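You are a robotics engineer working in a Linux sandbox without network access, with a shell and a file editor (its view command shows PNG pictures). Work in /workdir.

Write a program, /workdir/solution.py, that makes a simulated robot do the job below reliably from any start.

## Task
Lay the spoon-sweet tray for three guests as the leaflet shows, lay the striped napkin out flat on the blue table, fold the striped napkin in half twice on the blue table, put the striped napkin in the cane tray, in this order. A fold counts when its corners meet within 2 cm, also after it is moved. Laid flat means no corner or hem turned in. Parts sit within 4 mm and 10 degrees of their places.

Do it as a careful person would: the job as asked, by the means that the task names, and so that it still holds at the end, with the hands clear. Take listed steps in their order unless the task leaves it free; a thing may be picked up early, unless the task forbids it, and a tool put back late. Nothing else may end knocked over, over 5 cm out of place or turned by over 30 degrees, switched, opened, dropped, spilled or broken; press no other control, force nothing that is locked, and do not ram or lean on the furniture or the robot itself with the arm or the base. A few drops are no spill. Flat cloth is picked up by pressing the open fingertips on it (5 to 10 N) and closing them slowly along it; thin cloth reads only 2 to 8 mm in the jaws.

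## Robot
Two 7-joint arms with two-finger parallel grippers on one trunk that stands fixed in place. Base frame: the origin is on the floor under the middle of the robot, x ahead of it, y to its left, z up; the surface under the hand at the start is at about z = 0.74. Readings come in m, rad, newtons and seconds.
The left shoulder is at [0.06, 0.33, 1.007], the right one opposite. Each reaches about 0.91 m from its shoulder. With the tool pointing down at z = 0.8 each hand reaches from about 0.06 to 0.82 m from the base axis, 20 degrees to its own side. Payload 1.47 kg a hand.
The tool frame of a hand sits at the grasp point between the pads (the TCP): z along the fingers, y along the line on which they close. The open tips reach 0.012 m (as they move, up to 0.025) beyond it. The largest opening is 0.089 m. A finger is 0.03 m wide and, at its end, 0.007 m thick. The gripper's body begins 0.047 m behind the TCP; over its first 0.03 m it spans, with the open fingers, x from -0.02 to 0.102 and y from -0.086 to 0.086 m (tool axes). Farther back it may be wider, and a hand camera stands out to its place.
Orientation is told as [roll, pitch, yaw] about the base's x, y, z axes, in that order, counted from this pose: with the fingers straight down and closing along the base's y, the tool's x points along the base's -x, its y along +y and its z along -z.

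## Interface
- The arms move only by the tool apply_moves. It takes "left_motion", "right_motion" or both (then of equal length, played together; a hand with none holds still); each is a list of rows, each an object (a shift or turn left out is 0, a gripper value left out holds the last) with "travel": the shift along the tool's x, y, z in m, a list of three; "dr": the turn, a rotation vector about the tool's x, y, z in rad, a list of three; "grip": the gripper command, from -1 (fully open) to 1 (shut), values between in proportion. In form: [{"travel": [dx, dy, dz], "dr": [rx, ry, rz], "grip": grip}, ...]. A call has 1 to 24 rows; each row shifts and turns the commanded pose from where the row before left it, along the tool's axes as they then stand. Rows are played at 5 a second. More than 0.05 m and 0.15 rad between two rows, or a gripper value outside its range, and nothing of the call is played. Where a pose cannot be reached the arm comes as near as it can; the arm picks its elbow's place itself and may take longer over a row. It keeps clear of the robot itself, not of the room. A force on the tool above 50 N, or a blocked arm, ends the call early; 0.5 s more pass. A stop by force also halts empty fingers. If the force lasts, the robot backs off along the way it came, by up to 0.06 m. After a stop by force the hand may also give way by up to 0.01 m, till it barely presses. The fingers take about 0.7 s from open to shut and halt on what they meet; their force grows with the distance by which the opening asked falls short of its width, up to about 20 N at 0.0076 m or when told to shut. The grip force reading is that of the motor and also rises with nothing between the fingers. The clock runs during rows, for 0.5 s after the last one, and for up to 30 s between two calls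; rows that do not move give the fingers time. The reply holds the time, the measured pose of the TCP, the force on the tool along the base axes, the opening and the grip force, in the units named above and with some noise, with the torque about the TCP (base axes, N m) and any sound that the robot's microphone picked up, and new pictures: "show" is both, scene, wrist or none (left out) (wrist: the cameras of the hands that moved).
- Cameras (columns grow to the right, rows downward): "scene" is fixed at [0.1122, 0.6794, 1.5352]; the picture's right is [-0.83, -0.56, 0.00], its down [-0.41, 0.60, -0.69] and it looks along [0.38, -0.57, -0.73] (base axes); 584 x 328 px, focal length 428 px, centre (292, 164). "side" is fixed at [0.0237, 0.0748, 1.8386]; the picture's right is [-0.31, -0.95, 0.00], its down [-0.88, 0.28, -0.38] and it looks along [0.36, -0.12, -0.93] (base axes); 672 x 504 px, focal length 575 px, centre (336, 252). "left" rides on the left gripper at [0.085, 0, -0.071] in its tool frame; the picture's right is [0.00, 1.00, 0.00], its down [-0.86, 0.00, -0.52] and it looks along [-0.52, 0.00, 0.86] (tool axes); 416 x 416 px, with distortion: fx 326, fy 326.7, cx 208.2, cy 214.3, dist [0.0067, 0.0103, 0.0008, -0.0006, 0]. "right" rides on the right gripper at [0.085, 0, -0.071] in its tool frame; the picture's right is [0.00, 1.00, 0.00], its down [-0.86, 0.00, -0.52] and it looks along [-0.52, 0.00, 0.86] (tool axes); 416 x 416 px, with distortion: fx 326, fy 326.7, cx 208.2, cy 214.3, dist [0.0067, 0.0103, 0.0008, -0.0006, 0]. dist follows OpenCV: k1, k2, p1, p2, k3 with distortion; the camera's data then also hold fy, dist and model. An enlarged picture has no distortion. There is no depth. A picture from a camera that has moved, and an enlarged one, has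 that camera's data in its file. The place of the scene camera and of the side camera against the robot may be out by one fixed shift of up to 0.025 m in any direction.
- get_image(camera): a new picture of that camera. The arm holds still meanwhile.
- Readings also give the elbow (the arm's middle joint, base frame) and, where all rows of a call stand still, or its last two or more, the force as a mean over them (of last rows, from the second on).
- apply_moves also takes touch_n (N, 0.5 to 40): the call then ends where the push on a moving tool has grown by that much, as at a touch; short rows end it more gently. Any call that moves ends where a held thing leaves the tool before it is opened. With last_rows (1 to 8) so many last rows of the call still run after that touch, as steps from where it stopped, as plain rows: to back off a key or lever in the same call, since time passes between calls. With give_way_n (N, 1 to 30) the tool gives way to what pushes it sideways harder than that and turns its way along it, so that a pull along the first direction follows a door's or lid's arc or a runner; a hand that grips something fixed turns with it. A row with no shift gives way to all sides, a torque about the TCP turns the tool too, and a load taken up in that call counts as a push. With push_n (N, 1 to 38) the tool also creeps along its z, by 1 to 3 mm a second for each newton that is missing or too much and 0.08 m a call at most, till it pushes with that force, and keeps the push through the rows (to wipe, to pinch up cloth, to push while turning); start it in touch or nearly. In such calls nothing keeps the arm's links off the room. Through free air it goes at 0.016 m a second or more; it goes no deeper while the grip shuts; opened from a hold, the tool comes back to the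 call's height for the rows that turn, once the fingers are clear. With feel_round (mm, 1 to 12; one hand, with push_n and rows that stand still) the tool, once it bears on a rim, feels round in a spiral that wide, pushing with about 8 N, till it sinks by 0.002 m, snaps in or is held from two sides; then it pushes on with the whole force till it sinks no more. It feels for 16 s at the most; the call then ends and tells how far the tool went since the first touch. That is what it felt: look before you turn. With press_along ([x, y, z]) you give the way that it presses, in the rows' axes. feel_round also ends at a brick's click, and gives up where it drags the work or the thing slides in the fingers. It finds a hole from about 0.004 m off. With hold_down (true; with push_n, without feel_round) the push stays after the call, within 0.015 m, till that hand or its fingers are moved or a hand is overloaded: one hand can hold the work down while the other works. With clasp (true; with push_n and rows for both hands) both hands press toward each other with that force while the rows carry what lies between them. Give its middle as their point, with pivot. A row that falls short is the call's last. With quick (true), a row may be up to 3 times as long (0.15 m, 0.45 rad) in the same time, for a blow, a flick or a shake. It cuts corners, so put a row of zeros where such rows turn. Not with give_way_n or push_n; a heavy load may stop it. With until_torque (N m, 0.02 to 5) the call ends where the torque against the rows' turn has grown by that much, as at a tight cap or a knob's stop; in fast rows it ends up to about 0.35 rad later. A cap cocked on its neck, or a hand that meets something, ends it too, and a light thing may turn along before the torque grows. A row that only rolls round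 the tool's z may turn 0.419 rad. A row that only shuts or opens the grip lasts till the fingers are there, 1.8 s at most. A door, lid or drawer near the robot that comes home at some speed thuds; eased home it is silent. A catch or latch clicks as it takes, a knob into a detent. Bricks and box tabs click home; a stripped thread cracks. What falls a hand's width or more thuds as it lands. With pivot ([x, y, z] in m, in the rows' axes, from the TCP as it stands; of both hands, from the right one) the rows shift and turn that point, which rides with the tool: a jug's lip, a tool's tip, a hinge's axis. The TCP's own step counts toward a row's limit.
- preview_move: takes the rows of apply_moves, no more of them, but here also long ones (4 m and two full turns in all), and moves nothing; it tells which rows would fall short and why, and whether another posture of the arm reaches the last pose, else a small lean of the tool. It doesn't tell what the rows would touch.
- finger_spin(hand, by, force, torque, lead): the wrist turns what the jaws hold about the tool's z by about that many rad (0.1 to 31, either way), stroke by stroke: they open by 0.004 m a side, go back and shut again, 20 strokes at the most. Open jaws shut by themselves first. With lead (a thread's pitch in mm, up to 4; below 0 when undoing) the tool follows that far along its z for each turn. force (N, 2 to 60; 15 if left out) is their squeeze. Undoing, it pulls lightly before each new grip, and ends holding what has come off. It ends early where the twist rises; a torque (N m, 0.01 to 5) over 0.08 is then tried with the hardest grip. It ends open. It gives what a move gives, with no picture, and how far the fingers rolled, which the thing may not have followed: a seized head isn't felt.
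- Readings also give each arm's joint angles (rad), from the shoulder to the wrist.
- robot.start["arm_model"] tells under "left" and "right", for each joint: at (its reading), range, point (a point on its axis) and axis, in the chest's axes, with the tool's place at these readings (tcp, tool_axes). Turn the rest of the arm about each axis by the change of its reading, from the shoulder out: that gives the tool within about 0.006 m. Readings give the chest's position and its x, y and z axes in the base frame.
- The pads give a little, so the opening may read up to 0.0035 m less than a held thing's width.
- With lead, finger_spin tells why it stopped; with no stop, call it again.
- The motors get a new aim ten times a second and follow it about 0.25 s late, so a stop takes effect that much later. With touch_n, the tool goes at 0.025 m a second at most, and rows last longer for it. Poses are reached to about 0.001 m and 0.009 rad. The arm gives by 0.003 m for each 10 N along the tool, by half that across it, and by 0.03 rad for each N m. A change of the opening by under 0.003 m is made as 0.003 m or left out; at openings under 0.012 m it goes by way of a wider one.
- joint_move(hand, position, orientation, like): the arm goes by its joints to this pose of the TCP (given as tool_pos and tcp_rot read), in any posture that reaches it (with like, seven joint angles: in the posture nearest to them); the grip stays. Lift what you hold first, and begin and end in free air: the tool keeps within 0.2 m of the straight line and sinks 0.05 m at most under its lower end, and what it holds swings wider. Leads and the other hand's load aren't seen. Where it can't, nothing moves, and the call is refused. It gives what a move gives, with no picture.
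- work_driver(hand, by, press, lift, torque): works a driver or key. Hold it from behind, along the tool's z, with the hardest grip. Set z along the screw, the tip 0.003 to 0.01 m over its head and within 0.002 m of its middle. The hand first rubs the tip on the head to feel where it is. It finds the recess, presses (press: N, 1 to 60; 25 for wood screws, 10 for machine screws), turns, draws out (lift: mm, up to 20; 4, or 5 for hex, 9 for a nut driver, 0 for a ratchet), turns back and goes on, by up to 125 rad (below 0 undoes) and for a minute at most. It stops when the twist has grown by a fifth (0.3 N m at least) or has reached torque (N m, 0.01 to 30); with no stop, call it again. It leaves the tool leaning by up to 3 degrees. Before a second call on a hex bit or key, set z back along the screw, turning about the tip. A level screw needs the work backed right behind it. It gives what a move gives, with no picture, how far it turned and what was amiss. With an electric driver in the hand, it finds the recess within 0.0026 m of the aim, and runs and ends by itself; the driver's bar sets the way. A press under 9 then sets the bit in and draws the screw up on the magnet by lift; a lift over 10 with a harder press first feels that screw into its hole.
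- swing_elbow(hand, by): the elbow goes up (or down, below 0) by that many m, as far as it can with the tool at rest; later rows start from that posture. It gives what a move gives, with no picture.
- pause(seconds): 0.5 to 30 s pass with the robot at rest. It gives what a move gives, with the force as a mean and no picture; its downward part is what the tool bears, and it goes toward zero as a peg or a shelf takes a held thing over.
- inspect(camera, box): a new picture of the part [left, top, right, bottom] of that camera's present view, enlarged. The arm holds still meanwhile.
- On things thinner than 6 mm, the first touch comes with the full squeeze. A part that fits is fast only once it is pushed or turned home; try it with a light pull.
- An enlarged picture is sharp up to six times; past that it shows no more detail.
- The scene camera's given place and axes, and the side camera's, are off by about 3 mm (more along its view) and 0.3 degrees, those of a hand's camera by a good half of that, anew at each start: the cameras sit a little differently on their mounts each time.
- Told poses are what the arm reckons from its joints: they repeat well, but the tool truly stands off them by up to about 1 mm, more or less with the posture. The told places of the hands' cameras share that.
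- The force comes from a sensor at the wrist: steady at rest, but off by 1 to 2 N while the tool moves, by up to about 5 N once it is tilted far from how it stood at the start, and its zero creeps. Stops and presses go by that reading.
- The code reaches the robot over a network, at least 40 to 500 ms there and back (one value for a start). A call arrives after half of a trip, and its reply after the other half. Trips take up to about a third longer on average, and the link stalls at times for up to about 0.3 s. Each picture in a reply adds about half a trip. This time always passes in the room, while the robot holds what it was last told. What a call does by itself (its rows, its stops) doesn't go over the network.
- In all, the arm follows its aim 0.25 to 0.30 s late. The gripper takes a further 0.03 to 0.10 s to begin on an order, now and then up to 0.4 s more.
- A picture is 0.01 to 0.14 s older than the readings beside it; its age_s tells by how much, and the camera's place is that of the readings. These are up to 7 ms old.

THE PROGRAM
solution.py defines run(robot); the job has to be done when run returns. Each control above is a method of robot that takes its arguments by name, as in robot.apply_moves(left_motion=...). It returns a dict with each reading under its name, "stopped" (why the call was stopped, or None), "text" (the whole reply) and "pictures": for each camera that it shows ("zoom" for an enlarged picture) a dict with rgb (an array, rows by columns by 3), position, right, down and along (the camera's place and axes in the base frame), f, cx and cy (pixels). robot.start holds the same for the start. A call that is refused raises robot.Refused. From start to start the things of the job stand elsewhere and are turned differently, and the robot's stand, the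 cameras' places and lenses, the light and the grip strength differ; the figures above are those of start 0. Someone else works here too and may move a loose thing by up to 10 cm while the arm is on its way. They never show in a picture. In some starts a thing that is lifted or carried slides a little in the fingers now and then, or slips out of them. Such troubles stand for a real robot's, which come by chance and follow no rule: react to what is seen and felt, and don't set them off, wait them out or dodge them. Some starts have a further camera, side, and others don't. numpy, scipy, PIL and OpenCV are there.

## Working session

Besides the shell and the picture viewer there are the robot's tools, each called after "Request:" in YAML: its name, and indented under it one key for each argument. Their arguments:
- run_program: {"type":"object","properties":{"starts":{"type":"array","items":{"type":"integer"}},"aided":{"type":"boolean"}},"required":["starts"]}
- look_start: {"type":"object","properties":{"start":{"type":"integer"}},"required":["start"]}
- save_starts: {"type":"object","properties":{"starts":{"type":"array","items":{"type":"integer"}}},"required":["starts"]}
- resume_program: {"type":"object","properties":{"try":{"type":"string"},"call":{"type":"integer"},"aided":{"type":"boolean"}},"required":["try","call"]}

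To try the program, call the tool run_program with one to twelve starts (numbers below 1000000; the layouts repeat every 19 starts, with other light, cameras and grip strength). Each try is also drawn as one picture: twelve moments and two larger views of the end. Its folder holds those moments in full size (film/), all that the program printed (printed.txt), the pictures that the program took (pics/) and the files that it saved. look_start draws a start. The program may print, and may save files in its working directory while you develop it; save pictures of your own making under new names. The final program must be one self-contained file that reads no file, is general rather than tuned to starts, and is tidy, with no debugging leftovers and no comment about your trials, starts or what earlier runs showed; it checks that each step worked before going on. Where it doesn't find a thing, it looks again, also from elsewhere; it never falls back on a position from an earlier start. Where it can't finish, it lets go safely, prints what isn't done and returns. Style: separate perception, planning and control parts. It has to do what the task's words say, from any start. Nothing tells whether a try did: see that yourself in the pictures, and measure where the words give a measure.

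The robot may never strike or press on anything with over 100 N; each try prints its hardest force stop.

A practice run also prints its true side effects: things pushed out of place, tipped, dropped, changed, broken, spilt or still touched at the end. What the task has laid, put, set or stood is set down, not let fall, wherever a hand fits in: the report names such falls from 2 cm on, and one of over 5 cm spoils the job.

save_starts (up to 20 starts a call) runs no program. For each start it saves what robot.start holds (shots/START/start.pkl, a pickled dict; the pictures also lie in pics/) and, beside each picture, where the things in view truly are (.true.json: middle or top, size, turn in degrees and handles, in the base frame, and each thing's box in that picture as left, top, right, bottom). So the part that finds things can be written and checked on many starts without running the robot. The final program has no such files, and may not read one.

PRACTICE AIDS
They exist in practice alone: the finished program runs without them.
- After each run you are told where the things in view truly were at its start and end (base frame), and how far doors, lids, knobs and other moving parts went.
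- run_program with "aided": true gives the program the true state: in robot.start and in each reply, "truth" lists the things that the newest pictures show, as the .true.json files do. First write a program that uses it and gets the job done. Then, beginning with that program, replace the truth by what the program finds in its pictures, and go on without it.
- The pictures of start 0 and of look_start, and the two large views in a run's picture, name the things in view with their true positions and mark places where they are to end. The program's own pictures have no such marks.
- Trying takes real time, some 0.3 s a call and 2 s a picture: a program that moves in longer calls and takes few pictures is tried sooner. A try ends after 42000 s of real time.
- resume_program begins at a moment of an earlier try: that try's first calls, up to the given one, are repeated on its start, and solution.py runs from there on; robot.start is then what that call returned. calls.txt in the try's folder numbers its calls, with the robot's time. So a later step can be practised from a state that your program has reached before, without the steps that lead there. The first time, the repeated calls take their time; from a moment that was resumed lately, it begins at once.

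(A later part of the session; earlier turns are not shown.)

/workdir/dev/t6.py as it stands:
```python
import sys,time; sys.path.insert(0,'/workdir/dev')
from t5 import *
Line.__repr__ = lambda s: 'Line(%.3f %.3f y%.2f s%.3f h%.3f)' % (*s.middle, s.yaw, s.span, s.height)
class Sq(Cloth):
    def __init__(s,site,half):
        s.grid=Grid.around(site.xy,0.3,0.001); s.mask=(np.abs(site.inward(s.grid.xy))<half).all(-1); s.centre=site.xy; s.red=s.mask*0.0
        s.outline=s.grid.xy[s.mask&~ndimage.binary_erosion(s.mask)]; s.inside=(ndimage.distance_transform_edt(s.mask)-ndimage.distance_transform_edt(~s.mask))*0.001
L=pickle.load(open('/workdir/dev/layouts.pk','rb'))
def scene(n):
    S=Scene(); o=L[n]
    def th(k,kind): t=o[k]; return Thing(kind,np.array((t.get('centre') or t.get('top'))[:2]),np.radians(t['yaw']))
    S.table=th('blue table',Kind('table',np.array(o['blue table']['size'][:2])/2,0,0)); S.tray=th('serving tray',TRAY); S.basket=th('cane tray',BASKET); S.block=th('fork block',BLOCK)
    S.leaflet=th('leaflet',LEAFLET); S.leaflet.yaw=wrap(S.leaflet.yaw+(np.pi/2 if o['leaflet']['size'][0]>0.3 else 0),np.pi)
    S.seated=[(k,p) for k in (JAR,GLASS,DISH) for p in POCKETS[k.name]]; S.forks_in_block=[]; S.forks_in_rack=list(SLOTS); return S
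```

```bash
cd /workdir/dev; cat p2b_napkin.py; cat xl.py xk.py xn.py xr2.py build.py ed.py
```

```text
NAPKIN_SIDE = 0.27
NAPKIN = Kind("napkin", (NAPKIN_SIDE / 2, NAPKIN_SIDE / 2), 0.0, 0.002, period=np.pi / 2)
SHORTEST_SIDES = np.array([(0.264, 0.264), (0.122, 0.255), (0.12, 0.12)])
LONGEST_SIDES = np.array([(0.29, 0.29), (0.15, 0.292), (0.152, 0.158)])
DEEPEST_FLAWS = (0.0068, 0.016, 0.016)
STRIPE_FROM_HEM = {True: 0.0445, False: 0.032}
REDNESS = np.array([1.0, -1.0, 0.0])


def is_cloth(colour):
    return colour @ WARMTH > 0.3


@dataclass
class Tip:
    """A place where the napkin's outline juts out: the way it points, the angle that the outline turns by,
    and how much it looks like one of the napkin's own corners."""
    xy: np.ndarray
    outward: np.ndarray
    turn: float
    likeness: float


@dataclass
class Flaw:
    """A place on the napkin's proper outline, and how far inside of it the cloth ends."""
    xy: np.ndarray
    outward: np.ndarray
    depth: float


class Cloth:
    """The napkin as views from above show it: the patch of warm colour on the table that has the most red in it."""

    def __init__(self, views, grid, scene):
        self.grid, self.view = grid, views[0]
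        in_picture = colour_field(views, grid, 0.001, lambda colour: 1) > 0
        views = [view.without(scene.solids()) for view in views]
        warm = colour_field(views, grid, 0.001, is_cloth) * (scene.table.gap(grid.xy) < -0.002)
        self.red = colour_field(views, grid, 0.001, lambda colour: np.clip((colour @ REDNESS - 0.5) / 0.4, 0, 1))
        labels, count = ndimage.label(ndimage.binary_opening(warm > 0.5, iterations=2))
        reds = ndimage.sum_labels(self.red, labels, np.arange(1, count + 2))
        self.mask = ndimage.binary_fill_holes(labels == reds.argmax() + 1)
        self.share = self.mask.sum() * (grid.cell / NAPKIN_SIDE) ** 2
        self.found = self.share > 0.08
        self.whole = self.found and in_picture[ndimage.binary_dilation(self.mask, iterations=3)].all()
        self.inside = (ndimage.distance_transform_edt(self.mask) - ndimage.distance_transform_edt(~self.mask)) * grid.cell
        if self.found:
            self.centre = grid.xy[self.mask].mean(0)
            self.outline = grid.xy[self.mask & ~ndimage.binary_erosion(self.mask)]

    def box(self):
        return box_round(self.outline)

    def corners(self):
        """The outline's four outermost points, counterclockwise."""
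        ways = heading(self.box().yaw + (np.arange(4) + 0.5) * np.pi / 2)
        return self.outline[(self.outline @ ways).argmax(0)]

    def tips(self):
        """The places that stay outermost over a wide range of directions, counterclockwise."""
        ways = heading(np.arange(120) * np.pi / 60)
        outermost, tips = self.outline[(self.outline @ ways).argmax(0)], []
        close = np.linalg.norm(outermost[:, None] - outermost, axis=-1) < 0.008
        while close.sum(1).max() >= 8:
            group = close[close.sum(1).argmax()].copy()
            outward = unit(ways[:, group].sum(1))
            xy = self.outline[(self.outline @ outward).argmax()]
            tips.append(Tip(xy, outward, group.sum() * np.pi / 60, self.corner_likeness(xy)))
            close[group] = close[:, group] = False
        return sorted(tips, key=lambda tip: bearing(tip.outward))

    def corner_likeness(self, xy):
        """How well two hems at a right angle, with the first stripe at its proper distance, fit at a point."""
        spots = xy + patch((-0.002, 0, 0.002), (-0.002, 0, 0.002))
        angles, short, best = np.arange(0, 2 * np.pi, 0.06), np.linspace(0.003, 0.024, 6), 0.0
        cloth, red = self.mask.astype(np.float32), self.red
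        for red_hem, mirror in itertools.product((True, False), (1, -1)):
            stripe = STRIPE_FROM_HEM[red_hem]
            long = np.linspace(0.003, stripe + 0.005, 10)
            tests = [(1 - cloth, patch(short - 0.004, (-0.003, -0.007))), (1 - cloth, patch((-0.003, -0.007), long - 0.004)),
                     (cloth, patch(short, 0.002)), (cloth, patch(0.002, long)),
                     (cloth - red, patch(short[:4], np.linspace(0.008, stripe - 0.01, 4))),
                     (red, patch(short[:4], (stripe - 0.003, stripe + 0.003))),
                     (0.3 + 0.7 * red if red_hem else 1 - red, patch(short, 0.0015))]
            axes = np.stack([heading(angles).T, mirror * heading(angles + np.pi / 2).T], 1)
            shares = [self.grid.read(layer, spots[:, None, None] + points @ axes).mean(-1) for layer, points in tests]
            best = max(best, np.prod(shares, 0).max())
        return best

    def frame(self):
        """The points where straight lines along the four sides meet."""
        corners, lines = self.corners(), []
        for a, b in zip(corners, np.roll(corners, -1, 0)):
            along, across = ((self.outline - a) @ turn2(bearing(b - a))).T
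            on_side = (np.abs(along - dist(a, b) / 2) < 0.43 * dist(a, b) + 0.002) & (np.abs(across) < 0.05)
            along, across = np.append(along[on_side], (0, 1e-3 + dist(a, b))), np.append(across[on_side], (0, 0))
            slope, offset = 0.0, np.median(across)
            for _ in range(6):
                slope, offset = np.polyfit(along, across, 1, w=1 / np.hypot(1, (across - slope * along - offset) / 0.002))
            normal = turn2(bearing(b - a)) @ (-slope, 1)
            lines.append((*normal, normal @ a + offset))
        pairs = [np.array([lines[k - 1], lines[k]]) for k in range(4)]
        return np.array([np.linalg.lstsq(pair[:, :2], pair[:, 2], rcond=None)[0] for pair in pairs])

    def flaw(self):
        """The place where the napkin falls shortest of its frame."""
        frame = self.frame()
        spots = np.vstack(np.linspace(frame, np.roll(frame, 1, 0), 40))
        worst = spots[self.grid.read(self.inside, spots).argmin()]
        ranges = np.linalg.norm(self.outline - worst, axis=1)
        near = self.outline[ranges < 1.15 * ranges.min() + 1e-4].mean(0)
        return Flaw(worst, unit(unit(worst - near) + unit(worst - self.centre)), -self.grid.read(self.inside, worst))

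    def open_corners(self, spines):
        """The corners of the frame that lie on none of the spines, which face in the given ways."""
        frame = self.frame()
        return [Flaw(xy, unit(unit(xy - frame[k - 1]) + unit(xy - frame[k - 3])), 0.0) for k, xy in enumerate(frame)
                if all((xy - self.centre) @ heading(spine) < 0 for spine in spines)]

    def diagonal(self, about):
        """The way of the diagonal that runs nearest to a given way."""
        return about + wrap(self.box().yaw + np.pi / 4 - about, np.pi / 2)

    def has_size(self, folds, slack=0.0):
        """Whether the sides are as long as those of the napkin folded so many times."""
        framed, outer = (np.sort(np.linalg.norm(four - np.roll(four, 1, 0), axis=1)) for four in (self.frame(), self.corners()))
        return ((framed > SHORTEST_SIDES[folds].repeat(2) - slack).all()
                and (np.maximum(framed, outer) < LONGEST_SIDES[folds].repeat(2) + slack).all())

    def lies_folded(self, folds, slack=0.0):
        """Whether the outline is that of the napkin folded so many times, with no corner or hem turned in."""
        return self.has_size(folds, slack) and self.flaw().depth < DEEPEST_FLAWS[folds] + slack

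    def same_as(self, other):
        return other is not None and np.abs(other.grid.read(other.inside, self.outline)).mean() < 0.004

    def agrees_with(self, view, scene):
        """Whether a closer view still shows the napkin's edge where it was."""
        colour, seen = view.without(scene.solids()).sample(lifted(self.grid.xy, 0.001))
        band = seen & (np.abs(np.abs(self.inside) - 0.012) < 0.005) & (scene.table.gap(self.grid.xy) < -0.005)
        return band.sum() < 300 or (is_cloth(colour) == self.mask)[band].mean() > (0.85 if self.share > 0.9 else 0.72)


def edge_error(view, table, near):
    """How much farther out than it is thought to be a view shows the table's edge round a point of it."""
    grid = Grid.around(near, 0.16, 0.001)
    top = ndimage.binary_opening(colour_field([view], grid, 0.0, is_table) > 0.5, iterations=2)
    gap = table.gap(grid.xy)
    outermost = np.where(top & (gap < 0.015), gap, -1.0).max(0)
    found = outermost[(outermost > -0.012) & (table.gap(grid.xy[-1]) < -0.02)]
    return float(np.median(found)) if len(found) > 30 else 0.0


def stripes_in(view, scene):
    """The smallest rectangle round the napkin's stripes near the cane tray, or None if none lie in that tray."""
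    grid = Grid.around(scene.basket.xy, 0.16, 0.001)
    view = view.without([solid for solid in scene.solids() if solid is not scene.basket])
    red = grid.xy[ndimage.binary_opening(colour_field([view], grid, 0.01, lambda colour: colour @ REDNESS > 1.0) > 0.5, iterations=2)]
    if (scene.basket.gap(red) < -0.01).sum() > 200:
        return box_round(red)


def lies_stowed(stripes, basket):
    return (stripes is not None and basket.gap(stripes.corners()).max() < 0.0
            and 0.045 < min(stripes.kind.half) and abs(max(stripes.kind.half) - NAPKIN_SIDE / 4) < 0.011)
def restore(robot, name):
    import os, pickle
    B = Bench(robot); B.arms.rest(); f = '/workdir/dev/state_%s.pk' % name
    if os.path.exists(f):
        st = pickle.load(open(f, 'rb')); B.scene.napkin = st.pop('napkin')
        for k, v in st.items():
            kind = {'table': None, 'tray': TRAY, 'block': BLOCK, 'basket': BASKET, 'leaflet': LEAFLET}[k]
            setattr(B.scene, k, Thing(kind or Kind('table', v[2], 0, 0), v[0], v[1]))
    else:
        B.survey(); pickle.dump(dict({k: (t.xy, t.yaw, t.kind.half) for k in ('table', 'tray', 'block', 'basket', 'leaflet') for t in [getattr(B.scene, k)]}, napkin=B.scene.napkin), open(f, 'wb'))
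    return B
def corners(robot): return np.array([t for t in robot.truth if t['name'] == 'striped napkin'][0]['own_corners'])
def _truth(self, tag):
    r = self.arms.robot; A = self.arms
    tips = np.array([A.pose(h).p + TIP_LENGTH * A.pose(h).R[:, 2] for h in HANDS])
    r.get_image(camera='right')
    t = [t for t in r.truth or [] if t['name'] == 'striped napkin']
    note('STAGE', tag, r.n, str(dict(tips=np.round(tips, 4).tolist(), C=t[0]['own_corners'] if t else None, w=[A.opening(h) for h in HANDS])))
def show(F, tag):
    r = F.arms.robot; r.get_image(camera='right'); p = F.arms.pose('right')
    t = [t for t in r.truth or [] if t['name'] == 'striped napkin']
    if not t: return note('SNAP', tag, r.n, 'unseen')
    C = np.array(t[0]['own_corners']); w = F.arms.opening('right'); D = (C - p.p) @ p.R - (0, w / 2, tip_length(w))
    note('SNAP', tag, r.n, '|'.join('%4.0f %4.0f %4.0f' % tuple(-1000 * d[::-1]) for d in D), 'E%.0f' % (1000 * max(dist(u, v) for u in C for v in C)), 'w%.1f' % (1000 * w))
_trace, _fold0, _wuf = NapkinFolder.trace, NapkinFolder.fold, NapkinFolder.work_upper_finger
def _fold(self, cloth, folds):
    self.folding = True
    try: _fold0(self, cloth, folds)
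    finally: self.folding = False
def _tr(self, carry, lines, speed=0.15):
    if getattr(self, 'folding', 0):
        note('LANDING', {7: 'edge', 12: 'slot'}.get(len(carry.down), 'table'))
        _trace(self, carry, carry.up, speed); _truth(self, 'H')
        if len(carry.down) == 12: _trace(self, carry, carry.down[:7], speed); _truth(self, 'K'); _trace(self, carry, carry.down[7:], speed)
        else: _trace(self, carry, carry.down, speed)
    else: _trace(self, carry, lines, speed)
def _w(self, opening, rows):
    _wuf(self, opening, rows)
    if not opening: show(self, 'shut')
NapkinFolder.fold, NapkinFolder.trace, NapkinFolder.work_upper_finger = _fold, _tr, _w
LIMIT = 42 * 60
TRAY_TOO = False
_view = NapkinFolder.view
def _timed_view(self):
    if _time.time() - _T0 > LIMIT: raise Trouble('time')
    return _view(self)
NapkinFolder.view = _timed_view
_lay = NapkinFolder.lay_in_basket
def _lay2(self):
    _lay(self); self.find_basket(); show(self, 'laid')
NapkinFolder.lay_in_basket = _lay2
def run(robot):
    OPT.update(rounds=90, again=True)
    B = Bench(robot); B.survey()
    if TRAY_TOO:
        try: TrayLayer(B).lay()
        except Trouble as t: note('TROUBLE', t)
    note('TRAY DONE', robot.n, 'edge', near_edge(B.scene.table, -0.2)); robot.tag = 'cloth'
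    try: NapkinFolder(B).tidy_away()
    except Trouble as t: note('TROUBLE', t)
    for hand in HANDS: B.park(hand)
NAME='271'
def run(robot):
    robot.tag = 'cloth'
    B = restore(robot, NAME); F = NapkinFolder(B); S = B.scene; A = B.arms
    others = [s for s in S.solids() if s is not S.basket]
    F.site = plan_site(S.table, others); F.pivot = plan_pivot(F.site, others); note('TRAY DONE')
    cloth = F.view(); F.spines = [bearing(cloth.centre - corners(robot)[:, :2].mean(0))]
    F.fold(cloth, 1); F.view()
import sys,glob,re
args=sys.argv[1:]
src=''.join(open(f).read() for f in sorted(glob.glob('/workdir/dev/p[0-9]*.py'),key=lambda f:f.replace('_','0')))
if 'final' in args:
    src=re.sub(r'(?m)^\s*note\(.*\)\n','',src)
else:
    for a in args: src+='\n'+open(a).read()
    src+=open('/workdir/dev/debug.py').read()
open('/workdir/solution.py','w').write(src)
compile(src,'solution.py','exec')
def sub(f,a,b,n=1):
    f='/workdir/dev/'+f; s=open(f).read(); assert s.count(a)>=1,(f,a); open(f,'w').write(s.replace(a,b) if n==0 else s.replace(a,b,n))
def cut(f,a,b,new):
    f='/workdir/dev/'+f; s=open(f).read(); i=s.index(a); j=s.index(b,i) if b else len(s); open(f,'w').write(s[:i]+new+s[j:])
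P1,P2,P2B,P3,P3B,P4,P5,P6,P9=['/workdir/dev/'+f for f in 'p1_geometry.py p2_perception.py p2b_napkin.py p3_planning.py p3b_napkin.py p4_control.py p5_tray.py p6_napkin.py p9_run.py'.split()]
def rep(f,a,b):
    s=open(f).read(); assert s.count(a)==1,(f,a,s.count(a)); open(f,'w').write(s.replace(a,b))
def between(f,a,b,new):
    s=open(f).read(); i=s.index(a); j=s.index(b,i) if b else len(s); open(f,'w').write(s[:i]+new+s[j:])
```

```bash
cd /workdir/dev; cat t51.py; cat lib.py | head -60; cat debug.py
```

```text
from t6 import *
import time
T=[]
for n in sorted(L):
    S=scene(n); S.table.kind.half=S.table.kind.half+0.009; others=[s for s in S.solids() if s is not S.basket]; site=plan_site(S.table,others); pv=plan_pivot(site,others); b0=S.basket.xy.copy(); sh=plan_shift(S.basket,site,pv,S.table,others)
    g=rim_grasp(S.basket,sh,others); S.basket.xy=S.basket.xy+sh; gb=rim_grasp(S.basket,-sh,others)
    t0=time.time(); c1=plan_fold(Sq(site,0.135),0,site,S.table,S.solids()); t1=time.time()
    l=c1.down[-1]; fp=folding_place(site); tr=plan_sliding([(l.moved(-0.049,0).middle,0),*turning_at(pv,np.pi/2-l.yaw),(fp,np.pi/2-l.yaw)],S.table,S.solids())
    half=Thing(NAPKIN,fp,np.pi/2); hm=min(s.gap(Thing(Kind('n',(0.069,0.137),0,0),fp,np.pi/2).corners()).min() for s in S.solids())
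    c2=plan_fold(Sq(half,np.array([0.069,0.137])),1,site,S.table,S.solids()); l2=c2.down[-1]
    tn=SCOOP_YAW-np.pi/4-l2.yaw; so=plan_sliding([(l2.moved(-0.047,0).middle,0)]+[(xy,tn) for xy in way_out(S.table)],S.table,S.solids())
    e=scooping_place(S.table); way=plan_scoop(e); sc=min(reach_margin('right',p) for p in [scoop_pose(q,SCOOP_YAW,SCOOP_LEAN,0.085) for q in way]+plan_hoisting(way[-1],0.166))
    st=plan_stowing(0.166,S.basket,others); ov=reach_margin('right',overview_pose('right',way_out(S.table)[-1],0.46)); ob=overview_pose('right',S.basket.xy,0.4)
    lane=min(S.basket.gap(np.vstack(np.linspace(way_out(S.table)[:-1],way_out(S.table)[1:],6))))
    print(n,'e%.2f'%e[0],"sh",np.round(sh,2),'rim %.0f'%(1000*min(reach_margin('right',p) for p in (g,g.moved(sh),gb,gb.moved(-sh)))),'lane %.0f'%(1000*lane),'| F1 %s y%.2f m%.0f'%(len(c1.down),l.yaw,1000*c1.margin),'turn %s%.0f room%.0f'%(tr.hand[0],1000*tr.margin,1000*hm),'| F2 %s y%.2f m%.0f'%(len(c2.down),l2.yaw,1000*c2.margin),'| out %s%.0f view %.0f scoop %.0f look %.0f h%.2f stow %.0f y%.1f'%(so.hand[0],1000*so.margin,1000*ov,1000*sc,1000*reach_margin('right',ob),ob.height,1000*st.margin,wrap(st.poses[0].yaw-np.pi/2)))
    im=np.full((300,420,3),255,np.uint8); px=lambda p:np.array([140-p[...,1]*300,290-p[...,0]*300]).T.round().astype(np.int32)
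    def poly(th,c): cv2.polylines(im,[cv2.convexHull(px(th.corners()))],True,c,1)
    poly(S.table,(0,0,255)); poly(site,(255,0,0)); poly(Thing(BASKET,b0,S.basket.yaw),(220,200,150)); poly(S.basket,(150,100,0)); poly(S.tray,(0,0,0)); poly(S.block,(0,120,0)); poly(S.leaflet,(120,120,120))
    for xy in way_out(S.table): poly(Thing(Kind('n',(0.07,0.07),0,0),xy,SCOOP_YAW+np.pi/4),(255,150,150))
    cv2.putText(im,str(n),(4,14),0,0.5,(0,0,0),1); T.append(cv2.resize(im,None,fx=0.7,fy=0.7,interpolation=cv2.INTER_AREA))
montage(T,5)
import glob,pickle,sys,os
_src=''.join(open(f).read() for f in sorted(glob.glob('/workdir/dev/p[0-9]*.py'),key=lambda f:f.replace('_','0')))
def note(*a): print(*a)
exec(compile(_src,'src','exec'))
np.set_printoptions(precision=4,suppress=True,linewidth=200)
def load(f,mount=np.zeros(6)):
    p=pickle.load(open(f,'rb')); h=p['camera']
    class R: start=p['readings']
    A=Arms(R); v=View(p,h,A.pose(h),A.opening(h),mount); v.file=f; v.truth=p['truth']; return v
def views(d,mount=np.zeros(6)): return [load(f,mount) for f in sorted(glob.glob(f'/workdir/runs/{d}/c*.pkl'))]
def known(V,name):
    o={}
    for v in V:
        for t in v.truth or []:
            if t['name']==name and 'centre' in t: o[tuple(t['centre'])]=t
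    return list(o.values())
def montage(T,cols,out='/workdir/v/a.png'):
    T=list(T)
    while len(T)%cols: T.append(T[0]*0)
    cv2.imwrite(out,np.vstack([np.hstack(T[i:i+cols]) for i in range(0,len(T),cols)])[...,::-1])
def plane(v,o,a,b,ha,hb,res,step=0.01,grid=0.3):
    S,T=np.meshgrid(np.arange(-ha,ha,res),np.arange(hb,-hb,-res))
    uv=v.project(np.array(o)+S[...,None]*np.array(a)+T[...,None]*np.array(b)).astype(np.float32)
    im=cv2.remap(v.picture['rgb'],uv,None,cv2.INTER_CUBIC); ov=im.copy()
    for k in range(-40,41):
        u=int(round((k*step+ha)/res)); w=int(round((hb-k*step)/res)); col=(255,0,0) if k==0 else (255,255,0) if k%5==0 else (255,255,255)
        cv2.line(ov,(u,0),(u,5000),col,1); cv2.line(ov,(0,w),(5000,w),col,1)
    return cv2.addWeighted(im,1-grid,ov,grid,0)
def overlay(v,things,scale=1.0,label=''):
    im=v.picture['rgb'].copy(); im[v.clear==0]=(im[v.clear==0]*0.6+(0,0,60)).astype(np.uint8); im=cv2.resize(im,None,fx=scale,fy=scale,interpolation=cv2.INTER_CUBIC if scale>=1 else cv2.INTER_AREA)
    for t in things:
        (pts,nrm,h,rays),n=sight_edges(v,t,0.002); r=misfit(v,(pts,nrm,h,rays),t)
        for e in t.kind.edges:
            P=t.outward(e.points); N=e.normals@turn2(t.yaw).T; H=t.lift+e.height
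            for u in v.project(lifted(P,H)): cv2.circle(im,tuple(((u+0.5)*scale).astype(int).tolist()),1,(255,0,0),-1)
        for u,a in zip(v.project(lifted(t.outward(pts),h+t.lift)),r): cv2.circle(im,tuple(((u+0.5)*scale).astype(int).tolist()),1,(0,255,0) if abs(a)<1.5 else (255,255,0),-1)
    cv2.putText(im,v.file.split('/')[-1][:-4]+' '+label,(4,14),0,0.45,(255,255,0),1)
    return im
def refreshes(d,pat='*'):
    out=[]
    for f in sorted(glob.glob(f'/workdir/runs/{d}/f[0-9]*_{pat}.pk')):
        r=pickle.load(open(f,'rb')); v=load(f'/workdir/runs/{d}/c{r["n"]:03d}.pkl'); v.eye,v.axes=r['eye'],r['axes']
        m=copy.copy(v); m.clear=np.unpackbits(r['clear'])[:416*416].reshape(416,416); r['v'],r['m']=v,m; r['chain']=v.picture['chain']; out.append(r)
    return out
KINDS={k.name:k for k in (TRAY,JAR,GLASS,DISH,BLOCK,BASKET)}

# ---- debug wrapper (not in the final program)
import pickle as _pk, time as _time, builtins as _bi, traceback as _tb
_log = open('log.txt', 'w'); _T0 = _time.time()
def note(*a):
    if a and a[0] == 'HANG':
        if OPT.get('watch'):
            r = a[1]; A = Arms(r); A.readings = r.last; m = (A.pose('left').p + A.pose('right').p) / 2 - [0, 0, 0.14]; p = _SPY[0].start0
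            d = m - p['position']; u = p['cx'] + p['f'] * (d @ p['right']) / (d @ p['along']); v = p['cy'] + p['f'] * (d @ p['down']) / (d @ p['along'])
            try: r.inspect(camera='scene', box=[int(max(u - 85, 0)), int(max(v - 85, 0)), int(min(u + 85, 584)), int(min(v + 85, 328))]); note('SNAP hang', r.n)
            except Exception as e: note(e)
        return
    if a and a[0] == 'CLOTH':
        c = a[1]; t = [t for t in _SPY[0].truth or [] if t['name'] == 'striped napkin']; C = np.array(t[0]['own_corners']) if t else None
        return note('SNAP view', a[2], 'share %.2f' % c.share, 'box', np.round(2000 * np.sort(c.box().kind.half)).astype(int), 'd', round(1000 * c.flaw().depth),
                    *(['T', t[0]['lies_open'], [round(dist(C[i], C[j]) * 1000) for i, j in ((0, 1), (1, 2), (2, 3), (3, 0), (0, 2), (1, 3))], 'z', np.round((C[:, 2] - .74) * 1000).astype(int)] if t else []))
    with np.printoptions(precision=4, suppress=True, linewidth=200):
        _bi.print(*[round(x, 4) if isinstance(x, float) else x for x in a], file=_log); _log.flush()
Pose.__repr__ = lambda s: 'P(%.4f %.4f h%.4f y%.2f l%.2f,%.2f)' % (s.p[0], s.p[1], s.p[2]-TABLE_Z, s.yaw, *s.lean)
class Spy:
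    def __init__(s, robot):
        s._r = robot; s.start = robot.start; s.Refused = robot.Refused; s.n = 0; s.last = robot.start; s.truth = robot.start.get('truth'); s.tag = ''; s.start0 = robot.start.get('pictures', {}).get('scene')
    def __getattr__(s, name):
        f = getattr(s._r, name)
        def call(**kw):
            rep = f(**kw); s.n += 1
            import sys
            fr = sys._getframe(1); chain = []
            while fr and len(chain) < 9: chain.append(fr.f_code.co_name); fr = fr.f_back
            chain = [c for c in chain if c not in ('play', 'follow', 'go', 'picture', 'run', '_run', '<module>', '_run_code', '_run_module_as_main','<listcomp>','<genexpr>')][:3]
            if 'time_s' in rep:
                s.last = rep; A = Arms(s); A.readings = rep
                hs = [h for h in HANDS if h + '_motion' in kw or kw.get('hand') == h] or (list(HANDS) if name == 'pause' else [])
                ex = [l[:30]+'..'+l[-80:] if 'reach' in l else l[:75] for l in rep['text'].split('\n') if not l.startswith(('time_s','left_','right_','chest','left joints','right joints','stops so'))]
                ex = ['touch' if 'force on the tool changed' in e else e for e in ex]
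                note('  #%d t%.0f/%.0f %s' % (s.n, rep['time_s'], _time.time()-_T0, '<'.join(chain)), *['%s %r F%s w%.4f g%.0f' % (h[0].upper(), A.pose(h), str(rep[h+'_ft_force']).replace(' ',''), rep[h+'_width'], rep[h+'_grip_force']) for h in hs], *ex)
            for k, p in rep.get('pictures', {}).items():
                s.truth = rep.get('truth')
                _pk.dump(dict(p, truth=rep.get('truth'), camera=kw.get('camera'), box=kw.get('box'), readings={a: b for a, b in s.last.items() if a.startswith(('left_', 'right_', 'time'))}, chain=chain), open('c%03d.pkl' % s.n, 'wb'))
                nap = [t for t in rep.get('truth') or [] if t['name'] == 'striped napkin']
                note('  #%d pic %s %s' % (s.n, kw.get('camera'), '<'.join(chain)), *([str(nap[0]['own_corners']).replace(' ',''), nap[0]['lies_open']] if nap and s.tag == 'cloth' else []))
            return rep
        return call
_refresh = Scene.refresh
def _spy_refresh(self, view, thing, held=(), **kw):
    masked = view.without([o for o in (*self.upright(), *held) if o is not thing]); before = (thing.xy, thing.yaw)
    r = _refresh(self, view, thing, held, **kw)
    n = _SPY[0].n; _pk.dump(dict(n=n, kind=thing.kind.name, before=before, after=(thing.xy, thing.yaw), lift=thing.lift, clear=np.packbits(masked.clear), eye=view.eye, axes=view.axes, ok=r), open('f%03d_%s.pk' % (n, thing.kind.name[-4:]), 'wb'))
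    return r
Scene.refresh = _spy_refresh
_align = Scene.align_tray
def _spy_align(self, view, landmark, held):
    masked = view.without([*self.upright(), held]); b = self.tray.xy; r = _align(self, view, landmark, held); n = _SPY[0].n
    _pk.dump(dict(n=n, kind=landmark.kind.name, radius=landmark.kind.radius, before=(landmark.xy, landmark.yaw), after=(landmark.xy + self.tray.xy - b, landmark.yaw), lift=0, clear=np.packbits(masked.clear), eye=view.eye, axes=view.axes, ok=r), open('f%03d_align.pk' % n, 'wb'))
    return r
Scene.align_tray = _spy_align
_SPY = []
_run = run
def run(robot):
    try:
        _SPY.append(Spy(robot)); return _run(_SPY[0])
    except Exception:
        note(_tb.format_exc()); raise

Tip.__repr__ = lambda s: 'Tip(%.3f %.3f t%.1f l%.2f)' % (*s.xy, s.turn, s.likeness)
Line.__repr__ = lambda s: 'Line(%.3f %.3f y%.2f s%.3f h%.3f)' % (*s.middle, s.yaw, s.span, s.height)
def ticket():
    import os
    for i in range(100):
        try: os.close(os.open('/workdir/dev/tickets/%d' % i, os.O_CREAT | os.O_EXCL)); return i
        except FileExistsError: pass
def save(name, *things):
    _pk.dump(things, open(name, 'wb'))
```

```bash
cd /workdir/dev; cat t6.py | head -40; OMP_NUM_THREADS=1 timeout 500 python3 t51.py
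```

```text
import sys,time; sys.path.insert(0,'/workdir/dev')
from t5 import *
Line.__repr__ = lambda s: 'Line(%.3f %.3f y%.2f s%.3f h%.3f)' % (*s.middle, s.yaw, s.span, s.height)
class Sq(Cloth):
    def __init__(s,site,half):
        s.grid=Grid.around(site.xy,0.3,0.001); s.mask=(np.abs(site.inward(s.grid.xy))<half).all(-1); s.centre=site.xy; s.red=s.mask*0.0
        s.outline=s.grid.xy[s.mask&~ndimage.binary_erosion(s.mask)]; s.inside=(ndimage.distance_transform_edt(s.mask)-ndimage.distance_transform_edt(~s.mask))*0.001
L=pickle.load(open('/workdir/dev/layouts.pk','rb'))
def scene(n):
    S=Scene(); o=L[n]
    def th(k,kind): t=o[k]; return Thing(kind,np.array((t.get('centre') or t.get('top'))[:2]),np.radians(t['yaw']))
    S.table=th('blue table',Kind('table',np.array(o['blue table']['size'][:2])/2,0,0)); S.tray=th('serving tray',TRAY); S.basket=th('cane tray',BASKET); S.block=th('fork block',BLOCK)
    S.leaflet=th('leaflet',LEAFLET); S.leaflet.yaw=wrap(S.leaflet.yaw+(np.pi/2 if o['leaflet']['size'][0]>0.3 else 0),np.pi)
    S.seated=[(k,p) for k in (JAR,GLASS,DISH) for p in POCKETS[k.name]]; S.forks_in_block=[]; S.forks_in_rack=list(SLOTS); return S
0 e0.23 sh [ 0.07 -0.11] rim 42 lane 122 | F1 7 y0.00 m25 turn l24 room118 | F2 7 y0.00 m15 | out r13 view 107 scoop 66 look 65 h0.30 stow 48 y1.4
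1 e0.33 sh [ 0.02 -0.09] rim 52 lane 124 | F1 7 y0.00 m10 turn r21 room126 | F2 7 y0.00 m10 | out r19 view 92 scoop 61 look 67 h0.30 stow 46 y0.7
2 e0.28 sh [ 0.08 -0.09] rim 43 lane 116 | F1 7 y-0.00 m12 turn r25 room128 | F2 7 y0.00 m9 | out r15 view 99 scoop 71 look 66 h0.30 stow 83 y1.1
3 e0.28 sh [ 0.07 -0.05] rim 51 lane 118 | F1 7 y-0.00 m10 turn r28 room94 | F2 7 y0.00 m10 | out r15 view 99 scoop 71 look 65 h0.30 stow 7 y1.8
4 e0.33 sh [ 0.07 -0.05] rim 37 lane 117 | F1 7 y0.00 m10 turn r21 room112 | F2 7 y0.00 m10 | out r19 view 92 scoop 61 look 69 h0.30 stow 19 y1.4
5 e0.18 sh [ 0.17 -0.17] rim 26 lane 118 | F1 12 y0.00 m25 turn l24 room120 | F2 12 y0.00 m15 | out r13 view 116 scoop 63 look 65 h0.30 stow 84 y1.2
6 e0.33 sh [ 0.04 -0.02] rim 45 lane 117 | F1 7 y0.00 m6 turn r24 room103 | F2 7 y-0.00 m4 | out r19 view 92 scoop 61 look 68 h0.30 stow 51 y1.2
7 e0.33 sh [ 0.11 -0.06] rim 38 lane 119 | F1 7 y0.00 m15 turn r21 room110 | F2 7 y0.00 m7 | out r19 view 92 scoop 61 look 67 h0.30 stow 28 y0.4
8 e0.33 sh [ 0.17 -0.11] rim 41 lane 125 | F1 7 y0.00 m10 turn r28 room101 | F2 7 y0.00 m10 | out r19 view 92 scoop 61 look 66 h0.30 stow 40 y0.6
9 e0.18 sh [ 0.05 -0.12] rim 42 lane 137 | F1 12 y0.00 m18 turn r19 room129 | F2 12 y0.00 m9 | out r13 view 116 scoop 63 look 65 h0.30 stow 50 y1.4
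10 e0.18 sh [ 0.16 -0.2 ] rim 25 lane 117 | F1 12 y0.00 m25 turn l24 room110 | F2 12 y0.00 m15 | out r13 view 116 scoop 63 look 65 h0.30 stow 73 y0.7
11 e0.18 sh [ 0.09 -0.12] rim 33 lane 116 | F1 12 y0.00 m14 turn r18 room67 | F2 12 y0.00 m17 | out r13 view 116 scoop 63 look 65 h0.30 stow 84 y1.0
12 e0.28 sh [ 0.18 -0.15] rim 35 lane 124 | F1 7 y0.00 m17 turn r20 room125 | F2 7 y0.00 m16 | out r15 view 99 scoop 71 look 65 h0.30 stow 69 y1.0
13 e0.18 sh [ 0.1  -0.15] rim 38 lane 180 | F1 12 y0.00 m16 turn r14 room37 | F2 12 y0.00 m6 | out r13 view 116 scoop 63 look 65 h0.30 stow 39 y0.2
14 e0.18 sh [ 0.21 -0.18] rim 25 lane 119 | F1 12 y0.00 m10 turn r28 room122 | F2 12 y0.00 m10 | out r13 view 116 scoop 63 look 65 h0.30 stow 46 y0.7
15 e0.33 sh [ 0.03 -0.19] rim 42 lane 118 | F1 7 y0.25 m11 turn r28 room82 | F2 7 y0.00 m13 | out r19 view 92 scoop 61 look 70 h0.30 stow 35 y0.9
16 e0.28 sh [ 0.09 -0.09] rim 44 lane 116 | F1 7 y0.00 m17 turn r20 room93 | F2 7 y0.00 m16 | out r15 view 99 scoop 71 look 66 h0.30 stow 88 y1.3
17 e0.18 sh [ 0.1  -0.16] rim 35 lane 130 | F1 12 y0.00 m5 turn r21 room98 | F2 12 y0.00 m18 | out r13 view 116 scoop 63 look 65 h0.30 stow 59 y0.5
18 e0.28 sh [-0.   -0.08] rim 41 lane 126 | F1 7 y0.00 m18 turn r19 room68 | F2 7 y0.00 m8 | out r15 view 99 scoop 71 look 67 h0.30 stow 28 y1.3
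```

View /workdir/v/a.png

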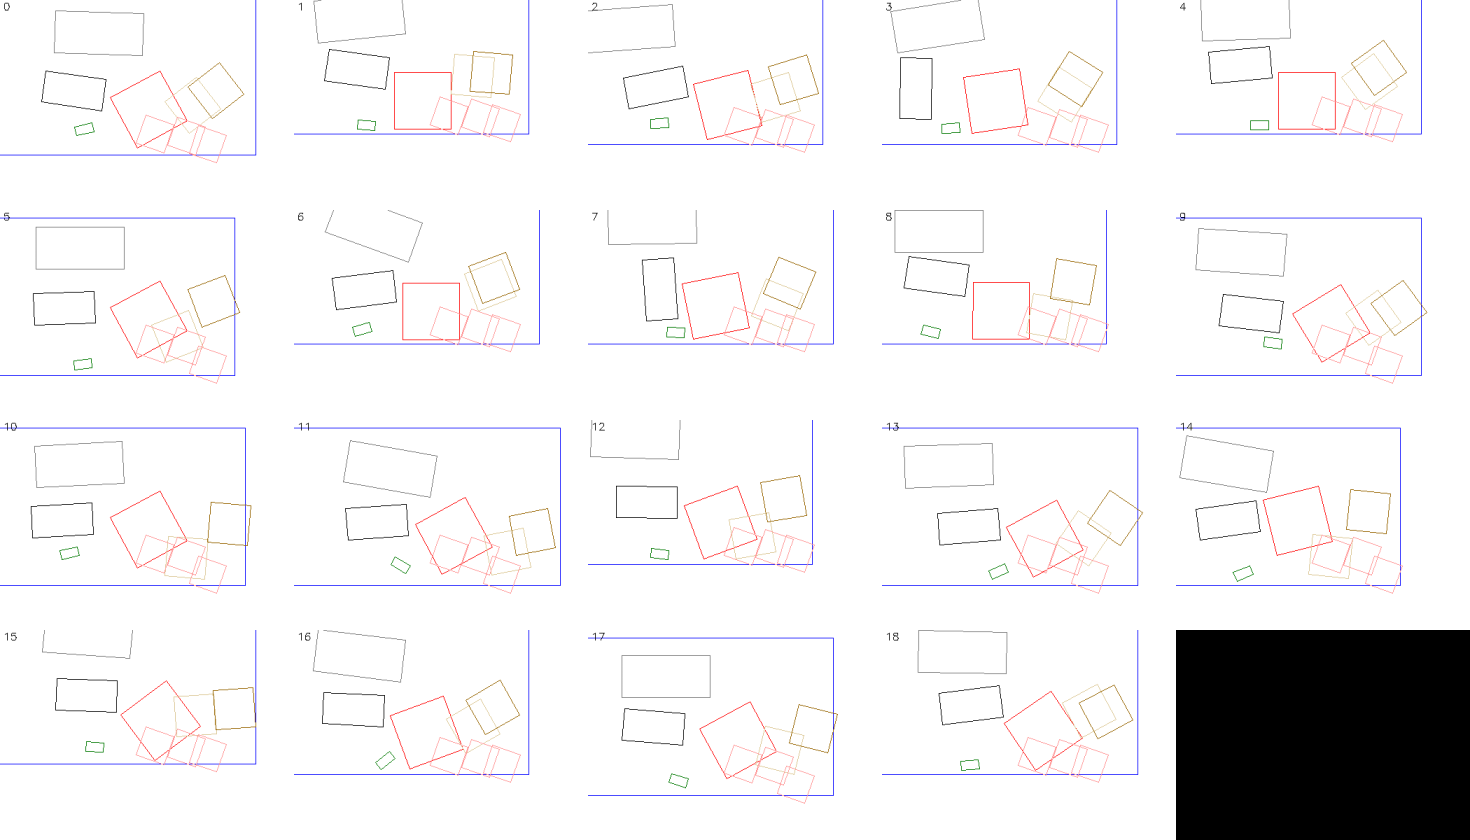

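```bash
cd /workdir/dev; cat t60.py; OMP_NUM_THREADS=1 python3 t60.py '063*' 2
```

```text
# fold stages: corners relative to the held line (along, ahead, down) in mm: before, hanging, landed.  t60.py 'run*' 1|2
import sys,re,glob,ast,numpy as np
F=int(sys.argv[2]); P=lambda s:[float(x) for x in re.findall(r'-?\d+\.\d+',s)]
def rel(C,mid,yaw,z=0.74):
    b=np.array([np.cos(yaw),np.sin(yaw)]); a=np.array([-b[1],b[0]])
    return np.c_[(C[:,:2]-mid[:2])@a,(C[:,:2]-mid[:2])@b,z-C[:,2]]*1000
def sc(C):
    D=sorted(np.linalg.norm(p-q) for i,p in enumerate(C) for q in C[:i]); return 'E%.0f'%(1000*D[-1]) if F==2 else 'e%.0f %.0f'%(1000*D[0],1000*D[1])
def row(t,R,order,tail=''): print('   %s'%t,*['%4.0f %4.0f %3.0f|'%tuple(r) for r in R[order]],tail)
for d in sorted(glob.glob('/workdir/runs/'+sys.argv[1])):
    on=False; C0=None
    for l in open(d+'/log.txt'):
        m=re.match(r'  #\d+ pic right look<view.*?(\[\[.*\]\])',l)
        if m:
            C0=np.array(ast.literal_eval(m[1]))
            if on==2: row('R',rel(C0,np.array(L1[:2]),L1[2]),order,sc(C0)+' '+l.split()[0])
            on=False
        if l.startswith('FOLD'):
            v=P(l); L0,L1=v[:5],v[5:10]; on=(L0[3]<0.2)==(F==2); pre=C0
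        if on and l.startswith('PINCH'): pin=l.split()[1:3]
        if on and l.startswith('LANDING'):
            R0=rel(pre,np.array(L0[:2]),L0[2]); order=np.lexsort((R0[:,0]*(F==1)-R0[:,2]*(F==2),R0[:,1]>0)); print(d[-3:],*pin,l.split()[1]); row('0',R0,order)
        if on and l.startswith('STAGE'):
            x=ast.literal_eval(l.split(None,3)[3]); on=2
            if x['C'] is None: continue
            T=np.array(x['tips']); C=np.array(x['C']); a=(T[0]-T[1])[:2]; mid=T.mean(0)
            row(l[6],rel(C,mid,np.arctan2(-a[0],a[1]),mid[2]),order,sc(C))
264 l2.4 r9.2 table
   0  -67 -139  -1|  -71 -131  -6|  -55  115   0|  -67  138  -1| 
   H  -32   32 139|  -73   -6 105|   -9   20 139|  -62   11 122| E77
   R  -36 -143  -1|  -68 -111  -2|   -6 -129  -9|  -67 -116  -1| E65 #174
264 l4.1 r2.4 table
   0  -66 -138  -1|  -63 -129 -11|  -67  129  -1|  -68  135 -10| 
   H  -61  -17 130|  -59  -23 115|  -54    2 120|  -69   17 117| E41
   R  -70 -127  -2|  -64 -117 -15|  -50 -111  -6|  -75 -103  -8| E26 #317
266 l4.0 r2.8 edge
   0  -70 -137  -1|  -66 -130  -3|  -68  138  -1|  -69  135  -1| 
   H  -65  -11 130|  -66  -13 118|  -74   17 118|  -63    0 127| E32
   R  -69 -127  -4|  -66 -119  -6|  -74 -115  -1|  -68 -123  -3| E13 #145
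266 l3.7 r2.5 edge
   0  -68 -135  -1|  -65 -132 -11|  -70  129  -1|  -68  135  -2| 
   H  -62  -14 130|  -62  -30 116|  -59    4 128|  -62    0 124| E36
   R  -63 -128  -1|  -65 -118 -10|  -62 -125  -1|  -72 -115  -1| E16 #342
267 l3.6 r3.3 edge
   0  -66 -137  -6|  -64 -139  -7|  -66  129  -1|  -65  136  -3| 
   H  -61  -29 122|  -64  -30 116|  -54  -18 115|  -62   -1 124| E30
   R  -73 -117 -11|  -73 -115 -12|  -67 -115  -6|  -73 -113  -1| E11 #194
267 l2.4 r2.7 edge
   0  -64 -136  -1|  -62 -135  -8|  -68  134  -1|  -67  131  -3| 
   H  -64  -18 122|  -67  -26 110|  -65   -1 121|  -68   -2 117| E27
   R  -70 -117  -2|  -70 -111  -9|  -70 -116  -1|  -73 -110  -1| E9 #336
267 l3.3 r2.4 edge
   0  -64 -129  -1|  -55 -134  -3|  -69  131  -5|  -55  128  -7| 
   H  -63  -15 129|  -62  -21 109|  -67   -2 128|  -57    0 112| E27
268 l2.4 r3.2 edge
   0  -68 -137  -1|  -64 -133  -3|  -66  136  -1|  -62  136  -3| 
   H  -62  -11 127|  -62  -16 117|  -59   -9 127|  -64   13 122| E30
   R  -67 -121  -6|  -63 -115  -8|  -65 -120  -5|  -69 -114  -5| E7 #188
269 l2.3 r1.9 edge
   0  -65 -128  -4|  -66 -137  -7|  -65  144  -3|  -62  141  -4| 
   H  -25  -34 138|  -48  -32 129|  -22   46 140|  -68   17 106| E84
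   R  -38 -138  -8|  -60 -128  -1|  -31 -153  -1|  -87  -91  -3| E84 #157
269 l2.7 r2.3 edge
   0  -59 -128  -5|  -65 -135  -7|  -61  139  -1|  -63  141  -2| 
   H  -22  -22 136|  -53  -18 127|  -67    8 115|  -68   12 105| E65
   R  -29 -138  -7|  -57 -129  -1|  -76 -106  -1|  -85  -90  -1| E74 #436
270 l2.4 r10.4 edge
   0  -68 -134  -1|  -68 -135  -7|  -70  140  -1|  -58  128 -17| 
   H  -14   -9 155|  -70   -8 116|  -20   28 142|  -62   33 102| E83
   R  -15 -153  -7|  -70 -118  -6|  -22 -153  -6|  -74 -102  -1| E78 #284
271 l2.4 r2.8 table
   0  -63 -140  -1|  -69 -138  -3|  -68  137  -1|  -66  135  -1| 
   H  -60  -16 128|  -64  -24 119|  -67   18 119|  -61   -1 126| E42
   R  -68 -126  -1|  -69 -120  -3|  -71  -84  -1|  -61 -122  -1| E42 #181
271 l2.4 r3.2 table
   0  -57 -139  -1|  -64 -135 -10|  -66  135  -1|  -67  138  -2| 
   H  -55  -25 119|  -60  -34 113|  -59  -14 122|  -71   14 116| E49
   R  -74 -113  -1|  -76 -108  -8|  -69 -113  -3|  -83  -88  -1| E29 #382
272 l2.4 r2.0 edge
   0  -67 -128  -1|  -66 -136  -1|  -67  142  -5|  -64  134 -11| 
   H  -31   -3 139|  -65  -21 112|    4   39 138|  -54   37 112| E94
   R  -22 -143  -1|  -60 -120  -1|  -11 -156  -1|  -58 -101  -1| E72 #364
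275 l4.3 r2.6 table
   0  -67 -133  -1|  -62 -134  -1|  -64  137  -1|  -67  133  -7| 
   H  -64  -20 119|  -60   -0 128|  -65   15 127|  -66   20 116| E40
   R  -68 -118  -4|  -61 -126  -1|  -65 -124  -1|  -71 -101  -1| E27 #230
276 l2.3 r2.9 table
   0  -65 -135  -1|  -63 -123 -13|  -66  138  -2|  -70  141  -9| 
   H  -63   -6 124|  -42  -49  95|  -61   11 122|  -73   16 111| E74
   R  -74 -119  -3|  -69 -101 -14|  -66 -118  -4|  -84  -91  -1| E33 #376
278 l3.5 r2.9 edge
   0  -64 -137  -1|  -63 -135  -2|  -65  133  -1|  -64  141  -2| 
   H  -62  -14 126|  -63  -22 118|  -57  -12 125|  -61    2 126| E25
   R  -69 -122  -2|  -67 -119  -4|  -67 -117  -1|  -73 -114  -1| E9 #144
278 l3.2 r1.9 edge
   0  -54 -138  -1|  -52 -137  -7|  -62  140  -2|  -60  135  -5| 
   H   60  -25 163|  -20  -30 125|   33   16 160|  -46   -4 108| E121
   R   77 -163  -1|  -17 -134  -4|   41 -157  -1|  -55  -96  -1| E148 #362
278 l1.6 r8.3 edge
   0  -60 -134  -7|  -61 -129  -7|  -57  142  -5|  -58  138  -6| 
   H  -12   -6 114|   36  -28 145|   38   -0 157|  -54   -8 115| E101
279 l5.7 r3.0 table
   0  -59 -136  -1|  -60 -136  -1|  -56  138  -1|  -63  138  -3| 
   H  -62  -12 127|  -64  -13 121|  -54   -5 126|  -67   -0 121| E15
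   R  -68 -123  -7|  -65 -119  -8|  -57 -122  -7|  -75 -106  -4| E24 #261
```

```bash
cd /workdir/dev; cat t21.py; ls ../runs | sed 's/_.*//' | uniq -c | tr '\n' ' '; grep -l "slipped in the fingers" ../runs/*/log.txt | sed 's/.*runs.//; s/.log.txt//' | tr '\n' ' '
```

```text
# after each slip: the survey picture that shows the fallen part best
import sys,re; sys.path.insert(0,'/workdir/dev')
from lib import *
T=[]
for d in sorted(glob.glob('/workdir/runs/0[13][1235]*')):
    for l in open(d+'/log.txt'):
        if l.startswith('PLAN'): kind=l.split()[1]
        m=re.match(r'  #(\d+) .*(put|aim)<.* P\(([-\d.]+) ([-\d.]+) h([\d.]+).*held thing left',l)
        if not m: continue
        n=int(m[1]); xy=np.array([float(m[3]),float(m[4])]); best=None
        for f in sorted(glob.glob(d+'/c*.pkl')):
            k=int(f[-7:-4])
            if not n<k<n+45: continue
            v=load(f); P=[t for t in v.truth or [] if kind in t['name'] and 'block' not in t['name'] and 'centre' in t]
            if not P: continue
            t=max(P,key=lambda t:(t.get('tilt',0)>8,-dist(t['centre'][:2],xy))); u=v.project(t['centre']); s=(t.get('tilt',0)>8,-round(dist(t['centre'][:2],xy),2),-np.abs(u-208).max())
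            if best is None or s>best[0]: best=s,v,t,u,k
        if not best: continue
        s,v,t,u,k=best; print(d[-3:],kind,'#',n,k,'h',m[5],'moved %.3f'%dist(t['centre'][:2],xy),t)
        o=cv2.getRectSubPix(v.picture['rgb'],(130,130),tuple(map(float,u))); o=cv2.resize(o,None,fx=2,fy=2,interpolation=cv2.INTER_CUBIC); cv2.putText(o,d[-3:]+'#%d'%k,(3,13),0,0.45,(255,255,0),1); T.append(o)
montage(T,5)
      1 002       1 003       4 004       3 005       4 006       4 008       1 009       1 010      10 011       3 012       5 013      12 014      12 015       8 017       1 018       1 019       1 020       6 021       1 022       1 023       1 024       1 025       8 026       1 027       1 028       1 029       1 030      12 031      12 032      12 033      12 034      12 035      12 036       1 037       1 038       1 039       1 040       1 041       1 042       1 043       1 044      12 045       1 046       1 047       1 048       1 049       1 050       1 051       1 052       1 053      12 054       1 055       1 056       1 057       1 058       1 059       1 060       1 061       1 062      12 063       1 064 031_start163 031_start165 031_start166 031_start167 031_start168 031_start170 032_start180 034_start203 045_start240 
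```

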